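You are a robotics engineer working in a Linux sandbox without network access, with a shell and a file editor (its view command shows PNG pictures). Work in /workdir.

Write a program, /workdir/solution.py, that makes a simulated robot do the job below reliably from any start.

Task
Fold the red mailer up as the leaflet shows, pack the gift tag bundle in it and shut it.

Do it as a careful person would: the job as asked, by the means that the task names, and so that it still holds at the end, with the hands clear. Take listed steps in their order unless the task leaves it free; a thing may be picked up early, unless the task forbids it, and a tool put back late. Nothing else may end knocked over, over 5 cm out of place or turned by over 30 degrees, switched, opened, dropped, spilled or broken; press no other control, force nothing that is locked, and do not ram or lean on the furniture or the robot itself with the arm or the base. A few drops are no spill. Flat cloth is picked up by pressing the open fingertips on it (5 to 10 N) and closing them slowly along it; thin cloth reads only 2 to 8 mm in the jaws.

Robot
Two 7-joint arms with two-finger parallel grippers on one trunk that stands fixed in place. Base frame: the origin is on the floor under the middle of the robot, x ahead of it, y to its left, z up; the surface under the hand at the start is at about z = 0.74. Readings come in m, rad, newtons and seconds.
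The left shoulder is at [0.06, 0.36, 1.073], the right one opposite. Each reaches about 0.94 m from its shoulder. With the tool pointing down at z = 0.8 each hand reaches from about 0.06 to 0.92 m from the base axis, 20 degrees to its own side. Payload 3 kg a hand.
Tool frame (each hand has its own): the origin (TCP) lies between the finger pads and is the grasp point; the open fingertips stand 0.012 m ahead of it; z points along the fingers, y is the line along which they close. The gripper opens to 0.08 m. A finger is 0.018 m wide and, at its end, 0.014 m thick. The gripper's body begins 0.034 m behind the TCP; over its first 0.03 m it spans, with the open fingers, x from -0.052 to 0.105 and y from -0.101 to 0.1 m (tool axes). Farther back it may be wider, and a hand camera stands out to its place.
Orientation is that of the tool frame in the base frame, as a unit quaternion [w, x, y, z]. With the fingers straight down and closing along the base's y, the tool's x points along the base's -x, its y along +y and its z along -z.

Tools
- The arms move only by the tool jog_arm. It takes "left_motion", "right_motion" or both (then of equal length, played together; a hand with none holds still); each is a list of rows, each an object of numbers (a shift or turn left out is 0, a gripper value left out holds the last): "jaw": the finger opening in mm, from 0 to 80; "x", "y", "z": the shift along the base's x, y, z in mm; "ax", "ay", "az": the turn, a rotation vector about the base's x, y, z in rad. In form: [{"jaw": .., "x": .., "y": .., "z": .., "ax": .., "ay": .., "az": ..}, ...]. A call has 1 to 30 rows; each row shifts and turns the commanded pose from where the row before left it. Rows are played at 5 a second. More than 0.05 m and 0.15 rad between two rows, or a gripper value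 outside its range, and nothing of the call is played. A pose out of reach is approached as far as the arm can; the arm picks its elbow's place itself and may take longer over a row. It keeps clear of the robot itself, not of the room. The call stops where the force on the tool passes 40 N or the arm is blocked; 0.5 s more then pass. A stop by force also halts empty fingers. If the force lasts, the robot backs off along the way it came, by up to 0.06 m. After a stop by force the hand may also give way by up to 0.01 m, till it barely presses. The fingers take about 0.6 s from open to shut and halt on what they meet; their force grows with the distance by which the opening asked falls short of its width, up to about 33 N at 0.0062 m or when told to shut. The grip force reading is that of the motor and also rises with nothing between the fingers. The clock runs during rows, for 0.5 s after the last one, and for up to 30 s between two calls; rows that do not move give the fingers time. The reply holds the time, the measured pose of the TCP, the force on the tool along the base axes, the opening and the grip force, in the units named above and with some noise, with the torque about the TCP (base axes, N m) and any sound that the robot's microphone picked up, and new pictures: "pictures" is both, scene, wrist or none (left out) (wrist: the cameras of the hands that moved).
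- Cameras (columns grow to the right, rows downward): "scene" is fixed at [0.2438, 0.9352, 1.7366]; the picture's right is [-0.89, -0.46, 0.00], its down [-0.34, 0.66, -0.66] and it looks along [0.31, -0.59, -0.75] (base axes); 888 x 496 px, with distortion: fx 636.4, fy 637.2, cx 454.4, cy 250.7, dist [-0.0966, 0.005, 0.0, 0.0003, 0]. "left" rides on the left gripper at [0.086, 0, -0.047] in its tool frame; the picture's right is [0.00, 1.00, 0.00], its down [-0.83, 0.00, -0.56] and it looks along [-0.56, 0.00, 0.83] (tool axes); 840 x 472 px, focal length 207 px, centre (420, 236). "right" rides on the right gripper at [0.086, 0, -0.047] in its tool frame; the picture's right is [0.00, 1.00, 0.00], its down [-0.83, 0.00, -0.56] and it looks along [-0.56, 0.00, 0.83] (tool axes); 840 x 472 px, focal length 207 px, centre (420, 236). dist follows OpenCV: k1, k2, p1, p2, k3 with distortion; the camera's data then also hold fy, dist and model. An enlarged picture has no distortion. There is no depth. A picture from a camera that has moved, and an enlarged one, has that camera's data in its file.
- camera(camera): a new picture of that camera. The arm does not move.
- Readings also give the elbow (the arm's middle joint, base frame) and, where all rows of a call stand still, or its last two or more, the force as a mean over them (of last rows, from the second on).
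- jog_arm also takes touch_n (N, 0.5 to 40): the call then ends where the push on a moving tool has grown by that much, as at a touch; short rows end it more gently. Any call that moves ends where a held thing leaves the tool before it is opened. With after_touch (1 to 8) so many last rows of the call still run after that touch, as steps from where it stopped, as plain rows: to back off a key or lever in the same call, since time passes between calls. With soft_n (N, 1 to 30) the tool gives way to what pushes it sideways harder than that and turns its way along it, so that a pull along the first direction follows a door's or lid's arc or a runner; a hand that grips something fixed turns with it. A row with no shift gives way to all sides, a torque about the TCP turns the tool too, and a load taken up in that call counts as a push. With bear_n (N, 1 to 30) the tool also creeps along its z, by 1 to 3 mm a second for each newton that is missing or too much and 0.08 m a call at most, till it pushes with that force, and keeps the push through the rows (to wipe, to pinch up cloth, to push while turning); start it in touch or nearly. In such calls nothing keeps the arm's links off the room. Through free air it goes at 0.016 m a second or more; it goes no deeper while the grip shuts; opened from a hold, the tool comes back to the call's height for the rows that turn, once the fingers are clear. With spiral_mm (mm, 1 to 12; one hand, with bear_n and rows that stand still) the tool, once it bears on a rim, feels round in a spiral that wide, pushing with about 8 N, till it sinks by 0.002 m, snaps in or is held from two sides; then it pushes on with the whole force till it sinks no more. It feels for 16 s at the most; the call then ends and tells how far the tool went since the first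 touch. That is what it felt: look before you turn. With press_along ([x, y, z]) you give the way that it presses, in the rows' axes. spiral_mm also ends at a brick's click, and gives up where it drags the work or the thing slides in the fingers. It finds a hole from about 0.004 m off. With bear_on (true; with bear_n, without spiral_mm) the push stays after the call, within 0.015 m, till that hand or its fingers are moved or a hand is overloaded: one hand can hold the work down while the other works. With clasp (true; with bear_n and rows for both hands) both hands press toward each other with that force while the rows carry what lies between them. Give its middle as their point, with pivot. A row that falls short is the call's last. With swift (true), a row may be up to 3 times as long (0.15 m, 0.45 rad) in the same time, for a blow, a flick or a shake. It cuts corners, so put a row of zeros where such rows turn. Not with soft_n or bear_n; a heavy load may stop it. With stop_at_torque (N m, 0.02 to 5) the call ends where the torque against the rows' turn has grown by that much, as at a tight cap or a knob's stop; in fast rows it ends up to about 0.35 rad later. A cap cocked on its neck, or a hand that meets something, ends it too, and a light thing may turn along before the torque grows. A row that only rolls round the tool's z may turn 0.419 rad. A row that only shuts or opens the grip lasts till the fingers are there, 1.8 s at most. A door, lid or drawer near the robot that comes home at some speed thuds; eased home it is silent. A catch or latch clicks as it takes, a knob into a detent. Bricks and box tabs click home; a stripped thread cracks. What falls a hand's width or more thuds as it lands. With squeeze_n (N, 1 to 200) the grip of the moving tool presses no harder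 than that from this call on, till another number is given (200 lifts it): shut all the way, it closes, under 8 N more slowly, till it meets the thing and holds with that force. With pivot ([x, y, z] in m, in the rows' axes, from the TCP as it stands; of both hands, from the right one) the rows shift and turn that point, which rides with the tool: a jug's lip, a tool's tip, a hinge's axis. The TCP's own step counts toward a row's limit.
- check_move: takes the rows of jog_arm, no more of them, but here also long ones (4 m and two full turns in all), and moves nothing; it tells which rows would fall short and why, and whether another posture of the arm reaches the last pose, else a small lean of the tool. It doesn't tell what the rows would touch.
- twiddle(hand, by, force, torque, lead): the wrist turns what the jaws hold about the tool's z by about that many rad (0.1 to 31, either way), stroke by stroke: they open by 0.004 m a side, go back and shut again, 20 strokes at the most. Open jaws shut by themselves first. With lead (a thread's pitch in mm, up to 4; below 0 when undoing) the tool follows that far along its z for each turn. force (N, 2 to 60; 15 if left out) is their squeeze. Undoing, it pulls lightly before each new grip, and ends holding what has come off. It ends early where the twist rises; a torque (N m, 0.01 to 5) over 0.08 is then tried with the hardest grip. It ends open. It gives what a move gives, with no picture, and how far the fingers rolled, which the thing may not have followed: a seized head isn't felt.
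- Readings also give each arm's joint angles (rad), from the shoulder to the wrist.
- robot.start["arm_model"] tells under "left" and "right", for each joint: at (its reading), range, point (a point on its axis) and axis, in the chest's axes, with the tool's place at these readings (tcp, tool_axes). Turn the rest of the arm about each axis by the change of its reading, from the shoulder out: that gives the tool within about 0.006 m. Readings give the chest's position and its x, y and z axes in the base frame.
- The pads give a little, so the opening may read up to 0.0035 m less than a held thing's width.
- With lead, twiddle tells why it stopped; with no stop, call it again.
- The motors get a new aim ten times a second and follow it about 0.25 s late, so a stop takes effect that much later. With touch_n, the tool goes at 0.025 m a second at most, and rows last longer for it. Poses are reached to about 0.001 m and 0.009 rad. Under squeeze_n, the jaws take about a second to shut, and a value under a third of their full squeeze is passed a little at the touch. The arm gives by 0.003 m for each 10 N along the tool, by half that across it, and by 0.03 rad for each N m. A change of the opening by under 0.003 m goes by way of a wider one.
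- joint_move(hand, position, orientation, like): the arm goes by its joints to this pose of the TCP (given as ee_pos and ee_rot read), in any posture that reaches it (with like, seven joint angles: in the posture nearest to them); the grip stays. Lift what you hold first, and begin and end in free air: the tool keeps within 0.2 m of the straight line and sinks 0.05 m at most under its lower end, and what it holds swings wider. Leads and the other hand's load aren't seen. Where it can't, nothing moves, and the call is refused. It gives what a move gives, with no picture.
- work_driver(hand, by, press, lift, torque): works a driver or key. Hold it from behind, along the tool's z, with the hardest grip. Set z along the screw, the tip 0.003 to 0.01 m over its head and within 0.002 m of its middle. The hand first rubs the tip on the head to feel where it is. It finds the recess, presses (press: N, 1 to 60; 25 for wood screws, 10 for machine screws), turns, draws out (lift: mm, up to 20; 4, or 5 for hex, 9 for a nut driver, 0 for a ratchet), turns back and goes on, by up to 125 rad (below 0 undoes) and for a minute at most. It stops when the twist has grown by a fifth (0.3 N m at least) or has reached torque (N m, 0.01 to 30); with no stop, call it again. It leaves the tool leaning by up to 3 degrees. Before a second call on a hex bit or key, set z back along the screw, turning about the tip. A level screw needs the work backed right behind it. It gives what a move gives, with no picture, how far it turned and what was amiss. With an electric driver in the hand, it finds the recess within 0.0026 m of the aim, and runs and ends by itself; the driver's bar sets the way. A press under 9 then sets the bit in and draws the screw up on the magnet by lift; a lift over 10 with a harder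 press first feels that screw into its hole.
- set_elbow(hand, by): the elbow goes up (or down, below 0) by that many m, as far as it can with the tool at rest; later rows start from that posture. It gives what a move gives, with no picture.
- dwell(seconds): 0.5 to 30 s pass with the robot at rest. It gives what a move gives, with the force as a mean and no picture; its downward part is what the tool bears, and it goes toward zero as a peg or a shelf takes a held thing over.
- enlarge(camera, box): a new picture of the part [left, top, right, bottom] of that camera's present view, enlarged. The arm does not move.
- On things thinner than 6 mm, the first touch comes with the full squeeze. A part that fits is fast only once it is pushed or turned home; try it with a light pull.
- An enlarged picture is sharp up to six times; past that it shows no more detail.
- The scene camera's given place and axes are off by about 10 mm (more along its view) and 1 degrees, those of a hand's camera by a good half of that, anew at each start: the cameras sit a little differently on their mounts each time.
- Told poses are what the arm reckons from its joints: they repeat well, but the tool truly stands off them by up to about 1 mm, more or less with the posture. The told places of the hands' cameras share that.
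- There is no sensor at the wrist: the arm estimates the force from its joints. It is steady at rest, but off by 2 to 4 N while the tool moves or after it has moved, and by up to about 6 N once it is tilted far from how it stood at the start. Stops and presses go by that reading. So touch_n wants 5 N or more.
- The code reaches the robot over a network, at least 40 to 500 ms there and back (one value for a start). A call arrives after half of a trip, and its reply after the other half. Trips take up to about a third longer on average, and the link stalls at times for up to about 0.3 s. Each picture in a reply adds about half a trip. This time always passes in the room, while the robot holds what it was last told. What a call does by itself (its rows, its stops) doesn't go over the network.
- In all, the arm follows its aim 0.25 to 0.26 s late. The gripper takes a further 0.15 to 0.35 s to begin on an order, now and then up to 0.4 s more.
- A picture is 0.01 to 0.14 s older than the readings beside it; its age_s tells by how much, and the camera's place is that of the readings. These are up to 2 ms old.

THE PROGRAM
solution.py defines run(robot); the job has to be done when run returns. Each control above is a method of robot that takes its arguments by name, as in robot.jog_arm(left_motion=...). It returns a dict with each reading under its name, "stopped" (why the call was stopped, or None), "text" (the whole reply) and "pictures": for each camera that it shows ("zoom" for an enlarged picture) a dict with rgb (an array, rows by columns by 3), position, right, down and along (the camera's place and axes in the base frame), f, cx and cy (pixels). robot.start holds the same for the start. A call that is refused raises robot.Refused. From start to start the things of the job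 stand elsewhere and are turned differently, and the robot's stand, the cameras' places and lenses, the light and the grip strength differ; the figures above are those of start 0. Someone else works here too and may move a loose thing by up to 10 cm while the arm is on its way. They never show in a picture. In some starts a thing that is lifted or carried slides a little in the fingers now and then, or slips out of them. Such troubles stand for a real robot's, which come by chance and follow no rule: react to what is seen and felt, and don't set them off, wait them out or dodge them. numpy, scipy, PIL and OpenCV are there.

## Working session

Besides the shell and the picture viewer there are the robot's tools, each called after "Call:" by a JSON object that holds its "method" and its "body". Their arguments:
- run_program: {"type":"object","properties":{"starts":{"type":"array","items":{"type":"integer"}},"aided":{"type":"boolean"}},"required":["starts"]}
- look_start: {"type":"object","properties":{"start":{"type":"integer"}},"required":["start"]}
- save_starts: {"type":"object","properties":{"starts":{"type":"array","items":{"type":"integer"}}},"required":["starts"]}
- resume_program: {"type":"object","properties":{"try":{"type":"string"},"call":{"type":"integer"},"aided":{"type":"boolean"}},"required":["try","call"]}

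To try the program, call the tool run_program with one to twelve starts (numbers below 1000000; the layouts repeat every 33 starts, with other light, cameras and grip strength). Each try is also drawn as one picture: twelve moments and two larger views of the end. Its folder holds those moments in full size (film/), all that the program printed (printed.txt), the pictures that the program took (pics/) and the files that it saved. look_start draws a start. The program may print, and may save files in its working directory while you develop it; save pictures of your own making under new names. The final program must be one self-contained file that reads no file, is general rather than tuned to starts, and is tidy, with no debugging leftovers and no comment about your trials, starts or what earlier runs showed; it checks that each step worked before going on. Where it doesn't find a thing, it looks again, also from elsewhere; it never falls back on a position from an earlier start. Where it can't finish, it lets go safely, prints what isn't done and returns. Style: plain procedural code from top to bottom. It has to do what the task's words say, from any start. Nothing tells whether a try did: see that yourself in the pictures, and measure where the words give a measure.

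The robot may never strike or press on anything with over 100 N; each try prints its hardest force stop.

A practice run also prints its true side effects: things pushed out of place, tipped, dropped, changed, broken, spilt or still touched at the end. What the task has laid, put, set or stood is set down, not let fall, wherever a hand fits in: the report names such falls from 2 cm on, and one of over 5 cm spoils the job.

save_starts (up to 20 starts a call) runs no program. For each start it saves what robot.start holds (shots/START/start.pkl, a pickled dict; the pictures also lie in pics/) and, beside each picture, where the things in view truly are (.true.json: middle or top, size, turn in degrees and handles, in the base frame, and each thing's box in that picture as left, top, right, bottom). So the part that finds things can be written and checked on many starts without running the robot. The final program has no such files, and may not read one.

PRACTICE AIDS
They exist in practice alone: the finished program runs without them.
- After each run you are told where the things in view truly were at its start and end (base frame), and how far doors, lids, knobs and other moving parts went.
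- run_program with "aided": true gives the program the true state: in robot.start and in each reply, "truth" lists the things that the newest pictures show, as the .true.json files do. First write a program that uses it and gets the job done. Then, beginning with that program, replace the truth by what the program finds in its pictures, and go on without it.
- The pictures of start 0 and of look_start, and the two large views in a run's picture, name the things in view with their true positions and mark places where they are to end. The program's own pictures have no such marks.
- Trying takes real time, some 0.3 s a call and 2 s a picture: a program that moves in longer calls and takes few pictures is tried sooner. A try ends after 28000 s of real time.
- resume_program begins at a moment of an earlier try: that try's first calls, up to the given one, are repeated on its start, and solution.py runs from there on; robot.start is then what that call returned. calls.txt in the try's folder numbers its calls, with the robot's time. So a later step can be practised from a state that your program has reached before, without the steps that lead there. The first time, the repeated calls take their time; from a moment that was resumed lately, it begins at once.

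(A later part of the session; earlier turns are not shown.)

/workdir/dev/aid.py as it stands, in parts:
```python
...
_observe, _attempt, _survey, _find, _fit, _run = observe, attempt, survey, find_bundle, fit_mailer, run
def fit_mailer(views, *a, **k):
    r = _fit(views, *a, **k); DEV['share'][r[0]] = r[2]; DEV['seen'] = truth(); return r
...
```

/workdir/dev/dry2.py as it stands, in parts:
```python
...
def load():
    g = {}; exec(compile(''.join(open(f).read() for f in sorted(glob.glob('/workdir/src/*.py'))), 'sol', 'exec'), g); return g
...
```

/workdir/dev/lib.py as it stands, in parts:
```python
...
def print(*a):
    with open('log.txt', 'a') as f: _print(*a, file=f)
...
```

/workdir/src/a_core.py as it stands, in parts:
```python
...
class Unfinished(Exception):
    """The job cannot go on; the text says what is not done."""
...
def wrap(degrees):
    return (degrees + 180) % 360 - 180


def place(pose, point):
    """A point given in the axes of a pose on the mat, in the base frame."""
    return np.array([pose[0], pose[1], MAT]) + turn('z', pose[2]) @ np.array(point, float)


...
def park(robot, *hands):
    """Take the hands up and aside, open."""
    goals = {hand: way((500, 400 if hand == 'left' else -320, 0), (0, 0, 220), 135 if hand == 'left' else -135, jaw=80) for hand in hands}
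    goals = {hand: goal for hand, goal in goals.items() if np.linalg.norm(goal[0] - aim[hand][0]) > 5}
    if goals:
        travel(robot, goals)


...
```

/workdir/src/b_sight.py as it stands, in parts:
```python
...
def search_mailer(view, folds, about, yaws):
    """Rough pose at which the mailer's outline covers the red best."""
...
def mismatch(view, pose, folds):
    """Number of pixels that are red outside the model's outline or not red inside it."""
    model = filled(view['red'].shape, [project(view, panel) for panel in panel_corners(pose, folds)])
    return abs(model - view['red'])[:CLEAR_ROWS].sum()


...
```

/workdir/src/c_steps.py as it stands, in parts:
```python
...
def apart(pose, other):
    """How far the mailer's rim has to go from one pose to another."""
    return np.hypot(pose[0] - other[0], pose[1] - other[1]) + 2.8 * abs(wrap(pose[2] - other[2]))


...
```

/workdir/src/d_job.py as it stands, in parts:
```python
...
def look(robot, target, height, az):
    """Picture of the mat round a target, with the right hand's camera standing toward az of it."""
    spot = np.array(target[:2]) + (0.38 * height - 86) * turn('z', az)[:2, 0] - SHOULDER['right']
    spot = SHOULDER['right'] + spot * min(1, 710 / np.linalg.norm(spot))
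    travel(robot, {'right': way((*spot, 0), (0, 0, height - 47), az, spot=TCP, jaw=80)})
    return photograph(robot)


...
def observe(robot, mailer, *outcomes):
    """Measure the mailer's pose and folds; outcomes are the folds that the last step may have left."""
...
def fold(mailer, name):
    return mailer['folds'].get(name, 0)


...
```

```bash
cd /workdir; cat src/d_job.py; cat dev/build.py; cat dev/aid.py
```

```text
# ---------------------------------------------------------------- looking

def photograph(robot):
    note(robot.camera(camera='right'))
    return make_view(now['pictures']['right'])


def look(robot, target, height, az):
    """Picture of the mat round a target, with the right hand's camera standing toward az of it."""
    spot = np.array(target[:2]) + (0.38 * height - 86) * turn('z', az)[:2, 0] - SHOULDER['right']
    spot = SHOULDER['right'] + spot * min(1, 710 / np.linalg.norm(spot))
    travel(robot, {'right': way((*spot, 0), (0, 0, height - 47), az, spot=TCP, jaw=80)})
    return photograph(robot)


def survey(robot):
    """Find the blank and the table's edge, and true up the camera on the blank from several sides."""
    for target in ((660, 0), (700, 150), (600, -100)):
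        views = [look(robot, target, 420, 180)]
        pose = search_mailer(views[0], {}, np.array(target), range(-180, 180, 6))
        views += [look(robot, pose, 300, -90), look(robot, (target[0] - 100, pose[1]), 400, 0), look(robot, pose, 275, -60)]
        mount[:] = 0
        pose, _, share = fit_mailer(views, pose, {}, calibrate=True)
        edge = find_table_edge(views[2])
        if share > 0.8 and edge:
            return dict(pose=pose, folds={}, fixed={}), edge
    raise Unfinished('the blank or the edge of the table was not found; nothing is done')


def observe(robot, mailer, *outcomes):
    """Measure the mailer's pose and folds; outcomes are the folds that the last step may have left."""
    pose = mailer['pose']
    for height, aside in ((300, 0), (300, 0), (420, 40), (300, -40), (420, -60), (300, 20)):
        view = look(robot, pose, height, -110 + wrap(2 * (pose[2] + 110)) / 2 + aside)
        fits = []
        for outcome in (*outcomes, {}):
            folds = {**mailer['folds'], **outcome, **mailer['fixed']}
            rough = search_mailer(view, folds, np.array(pose[:2]), pose[2] + np.arange(-120, 121, 6))
            fit = fit_mailer([view], rough, folds, [name for name in folds if name not in mailer['fixed']])
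            fits.append((mismatch(view, *fit[:2]), *fit))
        _, found, folds, share = min(fits, key=lambda fit: fit[0])
        if share > 0.6 and apart(found, pose) < 90:
            mailer.update(pose=found, folds=folds)
            return park(robot, 'right')
        if share > 0.4:
            pose = found
    raise Unfinished('the mailer could not be made out')


def locate_bundle(robot, edge, about):
    """Look for the bundle where it should be, then over the whole mat."""
    for target, height, az, radius in ((about, 300, 180, 170), ((edge + 260, -100), 420, 180, 330), ((edge + 220, -200), 420, -90, 330),
                                       ((edge + 220, 150), 420, -90, 350)):
        bundle = find_bundle(look(robot, target, height, az), edge, target, radius)
        if bundle is not None:
            return bundle
    raise Unfinished('the gift tag bundle was not found')


def fetch_bundle(robot, edge, bundle, route, height, floor):
    """Move the bundle, drawing it into reach first if need be, and see where it lies then."""
    if np.linalg.norm(bundle[:2] - SHOULDER['right']) > REACH:
        attempt(robot, draw_bundle_in, bundle)
        return locate_bundle(robot, edge, bundle)
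    moved = attempt(robot, move_bundle, bundle, edge, route, height, floor)
    return locate_bundle(robot, edge, route[-1] if moved else bundle)


# ---------------------------------------------------------------- the job

def station(name, edge):
    """Where the mailer has to lie for a step, so that both arms have room and reach."""
    return {'front': (edge + 59, 335 - edge / 2, -90), 'back': (edge + 100, 425 - 0.63 * edge, 25),
            'sides': (max(edge + 130, 640), 15, -90), 'lid': (edge + 165, 15, 0)}[name]


def lies_at(mailer, goal, along_x=8, along_y=22, twist=5):
    pose = mailer['pose']
    return abs(pose[0] - goal[0]) < along_x and abs(pose[1] - goal[1]) < along_y and abs(wrap(pose[2] - goal[2])) < twist


def fold(mailer, name):
    return mailer['folds'].get(name, 0)


def carry_to(robot, mailer, goal, edge, *limits):
    for _ in until(lambda: lies_at(mailer, goal, *limits), 3, 'the mailer could not be shifted'):
        if attempt(robot, carry, mailer['pose'], goal, edge):
            mailer['pose'] = goal
        observe(robot, mailer)


def clear_bundle(robot, mailer, edge):
    """Set the bundle aside if it lies where the blank has to turn; returns where it is."""
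    corners = np.vstack(panel_corners(mailer['pose'], {}))
    aside = np.array([edge + 60, min(-245, corners[corners[:, 0] < edge + 150, 1].min(initial=0) - 60), 0])
    bundle = locate_bundle(robot, edge, (edge + 280, mailer['pose'][1] - 230))
    for _ in until(lambda: bundle[0] < aside[0] + 30 and bundle[1] < aside[1] + 20, 5, 'the bundle could not be moved out of the way'):
        bundle = fetch_bundle(robot, edge, bundle, [aside], 45, 0)
    return bundle


def fold_up(robot, mailer, edge):
    """Leaflet steps 2 to 5: front and back wall, the four ears, one side wall, the other."""
    goal = station('front', edge)
    for _ in until(lambda: fold(mailer, 'front') > 65, 3, 'the front wall is not up'):
        for _ in until(lambda: lies_at(mailer, goal) or fold(mailer, 'front') > 10, 7, 'the blank could not be slid to the edge'):
            stroke = plan_stroke(mailer['pose'], goal, edge)
            if attempt(robot, slide_blank, *stroke, edge):
                mailer['pose'] = stroke[2][-1]
            observe(robot, mailer)
        attempt(robot, raise_front_wall, mailer['pose'])
        observe(robot, mailer, {'front': 80}, {'front': 40})
    for _ in until(lambda: fold(mailer, 'back') > 68, 3, 'the back wall is not up'):
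        carry_to(robot, mailer, station('back', edge), edge)
        attempt(robot, raise_back_wall, mailer['pose'])
        observe(robot, mailer, {'back': 80, 'lid': 0, 'flap': 0}, {'back': 40, 'lid': 0, 'flap': 0})
    goal = station('sides', edge)
    for side in (1, -1):
        front, back = ('front ear', side), ('back ear', side)
        for _ in until(lambda: min(fold(mailer, front), fold(mailer, back)) > 45, 3, 'the ears are not folded in'):
            carry_to(robot, mailer, goal, edge, 18, 25, 8)
            attempt(robot, fold_ears, mailer['pose'], side)
            observe(robot, mailer, {front: 70, back: 70}, {front: 70}, {back: 70})
    for side in (-1, 1):
        wall = [(name, side) for name in ('outer', 'ridge', 'inner')]
        heard.clear()
        for _ in until(lambda: wall[0] in mailer['fixed'], 3, 'a side wall is not locked'):
            carry_to(robot, mailer, goal, edge, 18, 25, 8)
            attempt(robot, close_side, mailer['pose'], side, fold(mailer, wall[0]) < 20, side < 0)
            if heard.count('click') >= 2:
                mailer['fixed'].update(dict.fromkeys([*wall, ('front ear', side), ('back ear', side), 'front'], 90))
            observe(robot, mailer, *(dict.fromkeys(wall, angle) for angle in (90, 45)), {wall[0]: 25})


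def pack(robot, mailer, edge, bundle):
    def inside():
        u, v = (bundle[:2] - mailer['pose'][:2]) @ turn('z', mailer['pose'][2])[:2, :2]
        room = np.array([72, 49.5]) - abs(turn('z', bundle[2] - mailer['pose'][2])[:2, :2]) @ (40.5, 24.5)
        return abs(u) < room[0] and abs(v) < room[1]
    bundle = locate_bundle(robot, edge, bundle)
    for _ in until(inside, 5, 'the gift tag bundle is not in the mailer'):
        box = mailer['pose']
        route = [(*place(box, point)[:2], box[2] + 90) for point in ((260, -30, 0), (0, 0, 0))]
        bundle = fetch_bundle(robot, edge, bundle, route, 84, 1.6)
        observe(robot, mailer)


def shut(robot, mailer, edge):
    """Leaflet steps 6 and 7: the wings, then the lid with its tuck flap."""
    for side in (1, -1):
        wing = ('wing', side)
        for _ in until(lambda: wing in mailer['fixed'], 3, 'a wing of the lid is not folded'):
            carry_to(robot, mailer, station('sides', edge), edge, 18, 35, 8)
            if attempt(robot, fold_wing, mailer['pose'], side):
                mailer['fixed'][wing] = 97
            observe(robot, mailer, {wing: 60})
    for _ in until(lambda: fold(mailer, 'lid') > 85 and fold(mailer, 'flap') > 80, 4, 'the lid is not shut'):
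        carry_to(robot, mailer, station('lid', edge), edge, 30, 40, 12)
        attempt(robot, shut_lid, mailer['pose'])
        observe(robot, mailer, {'lid': 90, 'flap': 90}, {'lid': 75, 'flap': 100}, {'lid': 50, 'flap': 60}, {'lid': 25, 'flap': 25})


def run(robot):
    note(robot.start)
    aim.update({hand: measured(hand) for hand in HANDS})
    left = ['folding', 'packing', 'shutting']
    try:
        park(robot, 'left')
        mailer, edge = survey(robot)
        bundle = clear_bundle(robot, mailer, edge)
        observe(robot, mailer)
        fold_up(robot, mailer, edge)
        left.pop(0)
        pack(robot, mailer, edge, bundle)
        left.pop(0)
        shut(robot, mailer, edge)
        print('The mailer is folded, packed and shut.')
    except (Unfinished, Blocked, robot.Refused) as fault:
        back_out(robot)
        print(f"Not done: {', '.join(left)} ({str(fault) or 'an arm was blocked'}).")
"""build.py [final] [from=RUN:CALL] [stop=step] [block=1] [x=file]"""
import sys, glob, runpy, os
os.chdir('/workdir'); a = dict(x.split('=') if '=' in x else (x, 1) for x in sys.argv[1:])
s = ''.join(open(f).read() for f in sorted(glob.glob('src/*.py')))
if 'final' not in a:
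    st, call = None, 0
    if 'from' in a:
        r, call = a['from'].split(':'); st = open('runs/%s/state_%s.pkl' % (r, call), 'rb').read()
    s += open('dev/aid.py').read() + 'STATE = %r\nFROM = %s\nSTOP_AFTER = %r\nSTOP_ON_BLOCK = %r\n' % (st, call, a.get('stop'), 'block' in a)
    if 'x' in a: s += open('dev/' + a['x']).read()
open('solution.py', 'w').write(s); assert runpy.run_path('solution.py')['run']

# ---------------------------------------------------------------- development aids
import builtins, sys, pickle, traceback
np.set_printoptions(precision=1, suppress=True, linewidth=200)
DEV = {'box': (600, 0, -90), 'th': {}, 'calls': 0, 'last': ''}
def log(*a):
    with open('log.txt', 'a') as f: builtins.print(*a, file=f)
def f1(v): return '[' + ' '.join('%.1f' % x for x in v) + ']'
def f0(v): return '[' + ' '.join('%.0f' % x for x in v) + ']'
def short(n): return ''.join(w[0] if w not in ('wing', 'wall') else w[:2] for w in n.split()[2:])
def truth(): return now.get('truth') or []
def angles(): return ' '.join(sorted('%s=%.0f' % (short(t['name']), t['now']) for t in truth() if 'now' in t and 'mailer' in t['name'] and abs(t['now']) > 0.9))
def say(tag):
    box = DEV['box']; B = turn('z', box[2]); c = place(box, (0, 0, 0))
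    m = [t for t in truth() if t['name'] == 'red mailer']
    mm = (f0(B.T @ (np.array(m[0]['centre']) * 1000 - c)) + ' y%.0f t%.0f' % (wrap(m[0]['yaw'] - box[2]), m[0]['tilt'])) if m else ''
    hs = ''
    for h in HANDS:
        p, R = measured(h); q = B.T @ (p + R @ np.array(TIP, float) - c)
        if q[2] < 200: hs += ' %s%s f%s' % (h[0].upper(), f1(q), f0(B.T @ np.array(now[h + '_wrist_force']))) + (' w%.1f' % (1000 * now[h + '_width']) if now[h + '_grip_force'] > 4 else '')
    log('%s #%d t=%.0f%s | %s %s' % (tag, DEV['calls'], now['t'], hs, angles(), mm))
class Counted:
    def __init__(s, robot): s._r = robot
    def __getattr__(s, n):
        f = getattr(s._r, n)
        if n not in ('jog_arm', 'camera', 'enlarge', 'dwell', 'check_move', 'joint_move', 'set_elbow'): return f
        def g(**k):
            DEV['calls'] += 1; r = f(**k); now.update(r)
            fr = sys._getframe(1)
            while fr.f_code.co_name in ('move', 'photograph', 'go'): fr = fr.f_back
            name = fr.f_code.co_name
            if n == 'jog_arm' and (r['stopped'] or name not in ('travel', 'let_go')): say('  %s:%d' % (name, fr.f_lineno - fr.f_code.co_firstlineno))
            if r['stopped']: log('* STOPPED', r['stopped'][:90], *('[' + ' '.join('%.2f' % x for x in now[h + '_joint angles']) + ']' for h in HANDS))
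            for l in sorted(set(r['text'].split('\n'))):
                if l.startswith('heard') or 'short' in l: log('*  >', l[:130])
            return r
        return g
_observe, _attempt, _survey, _find, _fit, _run = observe, attempt, survey, find_bundle, fit_mailer, run
def fit_mailer(views, *a, **k):
    r = _fit(views, *a, **k); DEV['share'][r[0]] = r[2]; DEV['seen'] = truth(); return r
DEV['share'] = {}
def report(mailer, tag):
    DEV['box'] = p = mailer['pose']; m = [t for t in DEV['seen'] if t['name'] == 'red mailer']
    err = f1([*(turn('z', p[2]).T @ (np.array(m[0]['centre']) * 1000 - place(p, (0, 0, 0))))[:2], wrap(m[0]['yaw'] - p[2])]) if m else ''
    fo = ' '.join('%s=%.0f' % (n if isinstance(n, str) else ''.join(w[0] for w in n[0].split()) + '+-'[n[1] < 0], a) for n, a in mailer['folds'].items() if n not in mailer['fixed'])
    log('* %s #%d t=%.0f %s sh%.2f err%s %s | %s' % (tag, DEV['calls'], now['t'], f1(p), DEV['share'].get(p, 0), err, fo, angles()))
    DEV['mailer'] = mailer
    pickle.dump(dict(mailer=mailer, edge=DEV.get('edge'), mount=mount.copy(), bundle=DEV.get('bundle')), open('state_%d.pkl' % DEV['calls'], 'wb'))
def observe(robot, mailer, *o):
    _observe(robot, mailer, *o); report(mailer, 'seen')
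def survey(robot):
    mailer, DEV['edge'] = _survey(robot); report(mailer, 'survey edge %.1f mount %s' % (DEV['edge'], f1(mount))); return mailer, DEV['edge']
def find_bundle(*a):
    b = _find(*a); t = [t for t in truth() if t['name'] == 'gift tag bundle']
    if b is not None: DEV['bundle'] = b
    log('* bundle #%d' % DEV['calls'], None if b is None else f1(b), ('true ' + f0([*np.array(t[0]['centre']) * 1000, wrap(2 * t[0]['yaw']) / 2])) if t else ''); return b
def attempt(robot, step, *d):
    ok = _attempt(robot, step, *d)
    if not ok: log('* BLOCKED', step.__name__)
    if step.__name__ == STOP_AFTER or (not ok and STOP_ON_BLOCK): DEV['halt'] = True
    return ok
_until = until
def until(*a):
    for _ in _until(*a):
        if DEV.get('halt'): raise Unfinished('dev halt')
        yield
def run(robot):
    robot = Counted(robot)
    if not STATE: return _run(robot)
    DEV['calls'] = FROM; note(robot.start); aim.update({h: measured(h) for h in HANDS})
    st = pickle.loads(STATE); mount[:] = st['mount']; mailer, edge = st['mailer'], st['edge']; DEV.update(box=mailer['pose'], edge=edge, bundle=st['bundle'])
    try:
        if ('outer', 1) not in mailer['fixed']: fold_up(robot, mailer, edge)
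        if ('wing', 1) not in mailer['fixed']: pack(robot, mailer, edge, st['bundle'])
        shut(robot, mailer, edge); print('done')
    except (Unfinished, Blocked) as e: print('not done', e)
def begin(robot, call, box):
    robot = Counted(robot); DEV.update(calls=call, box=box); note(robot.start); aim.update({h: measured(h) for h in HANDS}); return robot
def true_box():
    m = [t for t in truth() if t['name'] == 'red mailer'][0]; return (m['centre'][0] * 1000, m['centre'][1] * 1000, m['yaw'])
```

```bash
cd /workdir; python - <<'E'
import re
p='src/d_job.py'; s=open(p).read()
old=s[s.index('def observe('):s.index('def locate_bundle')]
new='''def observe(robot, mailer, *outcomes, from_behind=False):
    """Measure the mailer's pose and folds; outcomes are the folds that the last step may have left."""
    pose = mailer['pose']
    for height, aside in ((300, 0), (300, 0), (420, 40), (300, -40), (420, -60), (300, 20)):
        views = [look(robot, pose, height, -110 + wrap(2 * (pose[2] + 110)) / 2 + aside)]
        if from_behind:
            views.append(look(robot, place(pose, (-15, 25, 0)), 275, pose[2] + 130))
        fits = []
        for outcome in (*outcomes, {}):
            folds = {**mailer['folds'], **outcome, **mailer['fixed']}
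            rough = search_mailer(views[0], folds, np.array(pose[:2]), pose[2] + np.arange(-120, 121, 6))
            fit = fit_mailer(views, rough, folds, [name for name in folds if name not in mailer['fixed']])
            fits.append((sum(mismatch(view, *fit[:2]) for view in views), *fit))
        _, found, folds, share = min(fits, key=lambda fit: fit[0])
        if share > 0.6 and apart(found, pose) < 90:
            mailer.update(pose=found, folds=folds)
            return park(robot, 'right')
        if share > 0.4:
            pose = found
    raise Unfinished('the mailer could not be made out')


'''
s=s.replace(old,new)
s=s.replace("fold(mailer, 'lid') > 85 and fold(mailer, 'flap') > 80","fold(mailer, 'lid') > 85 and fold(mailer, 'flap') > 65")
s=s.replace("observe(robot, mailer, {'lid': 90, 'flap': 90}, {'lid': 75, 'flap': 100}, {'lid': 50, 'flap': 60}, {'lid': 25, 'flap': 25})",
"observe(robot, mailer, *({'back': 90, 'lid': lid, 'flap': flap} for lid, flap in ((90, 90), (85, 40), (72, 95), (50, 60), (25, 25))),\n                from_behind=True)")
open(p,'w').write(s)
p='dev/aid.py'; s=open(p).read()
s=s.replace("def observe(robot, mailer, *o):\n    _observe(robot, mailer, *o)","def observe(robot, mailer, *o, **k):\n    _observe(robot, mailer, *o, **k)")
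open(p,'w').write(s)
E
python dev/build.py; nproc; python - <<'E'
import pickle,numpy as np
L=pickle.load(open('/workdir/dev/layouts.pkl','rb'))
for k in sorted(L) if isinstance(L,dict) else range(len(L)): print(k, [np.round(np.array(x,float)).tolist() for x in (L[k].values() if isinstance(L[k],dict) else L[k])])
E
```

```text
2
0 [[653.0, 206.0, -4.0], [577.0, -8.0, 751.0, 180.0], nan]
1 [[579.0, 161.0, -94.0], [718.0, -128.0, 751.0, -59.0], nan]
2 [[529.0, 229.0, 25.0], [725.0, 16.0, 751.0, -122.0], nan]
3 [[590.0, -23.0, -94.0], [798.0, -225.0, 751.0, -57.0], nan]
4 [[604.0, 182.0, -116.0], [683.0, -28.0, 752.0, -109.0], nan]
5 [[660.0, 120.0, -70.0], [729.0, -83.0, 752.0, 65.0], nan]
6 [[650.0, 33.0, -12.0], [719.0, -180.0, 751.0, 89.0], nan]
7 [[594.0, -28.0, -93.0], [753.0, -244.0, 751.0, 155.0], nan]
8 [[620.0, -23.0, -125.0], [721.0, -182.0, 753.0, 35.0], 495.0]
9 [[583.0, 178.0, -28.0], [609.0, -99.0, 751.0, -25.0], nan]
10 [[667.0, -9.0, 7.0], [791.0, -174.0, 751.0, 18.0], nan]
11 [[525.0, -88.0, -20.0], [628.0, -337.0, 751.0, -155.0], nan]
12 [[587.0, 108.0, -43.0], [634.0, -118.0, 751.0, 140.0], nan]
13 [[554.0, 76.0, -118.0], [743.0, -147.0, 751.0, 67.0], nan]
14 [[534.0, 185.0, -87.0], [668.0, -98.0, 751.0, -52.0], nan]
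15 [[595.0, 52.0, -17.0], [664.0, -204.0, 751.0, 82.0], nan]
16 [[598.0, 52.0, -79.0], [737.0, -147.0, 751.0, 112.0], nan]
17 [[654.0, 69.0, -44.0], [831.0, -132.0, 751.0, -99.0], nan]
18 [[670.0, 179.0, -34.0], [847.0, -64.0, 751.0, -34.0], nan]
19 [[594.0, 8.0, -14.0], [626.0, -174.0, 751.0, -8.0], nan]
20 [[618.0, -87.0, -16.0], [629.0, -283.0, 751.0, -47.0], nan]
21 [[689.0, 185.0, -30.0], [765.0, -18.0, 751.0, 25.0], nan]
22 [[586.0, 67.0, 68.0], [730.0, -160.0, 751.0, -162.0], nan]
23 [[644.0, -4.0, -49.0], [845.0, -224.0, 751.0, 98.0], nan]
24 [[675.0, 6.0, 16.0], [714.0, -203.0, 751.0, 148.0], nan]
25 [[552.0, 117.0, 114.0], [713.0, -109.0, 751.0, 83.0], nan]
26 [[586.0, 178.0, 8.0], [670.0, -147.0, 751.0, -121.0], nan]
27 [[623.0, -2.0, -93.0], [718.0, -264.0, 751.0, -164.0], nan]
28 [[621.0, 175.0, -87.0], [712.0, -157.0, 751.0, -124.0], nan]
29 [[610.0, 27.0, -78.0], [720.0, -236.0, 751.0, -47.0], nan]
30 [[633.0, 128.0, -161.0], [681.0, -209.0, 751.0, -147.0], nan]
31 [[538.0, 59.0, -108.0], [729.0, -124.0, 751.0, 63.0], nan]
32 [[707.0, 117.0, 25.0], [839.0, -82.0, 751.0, 45.0], nan]
```

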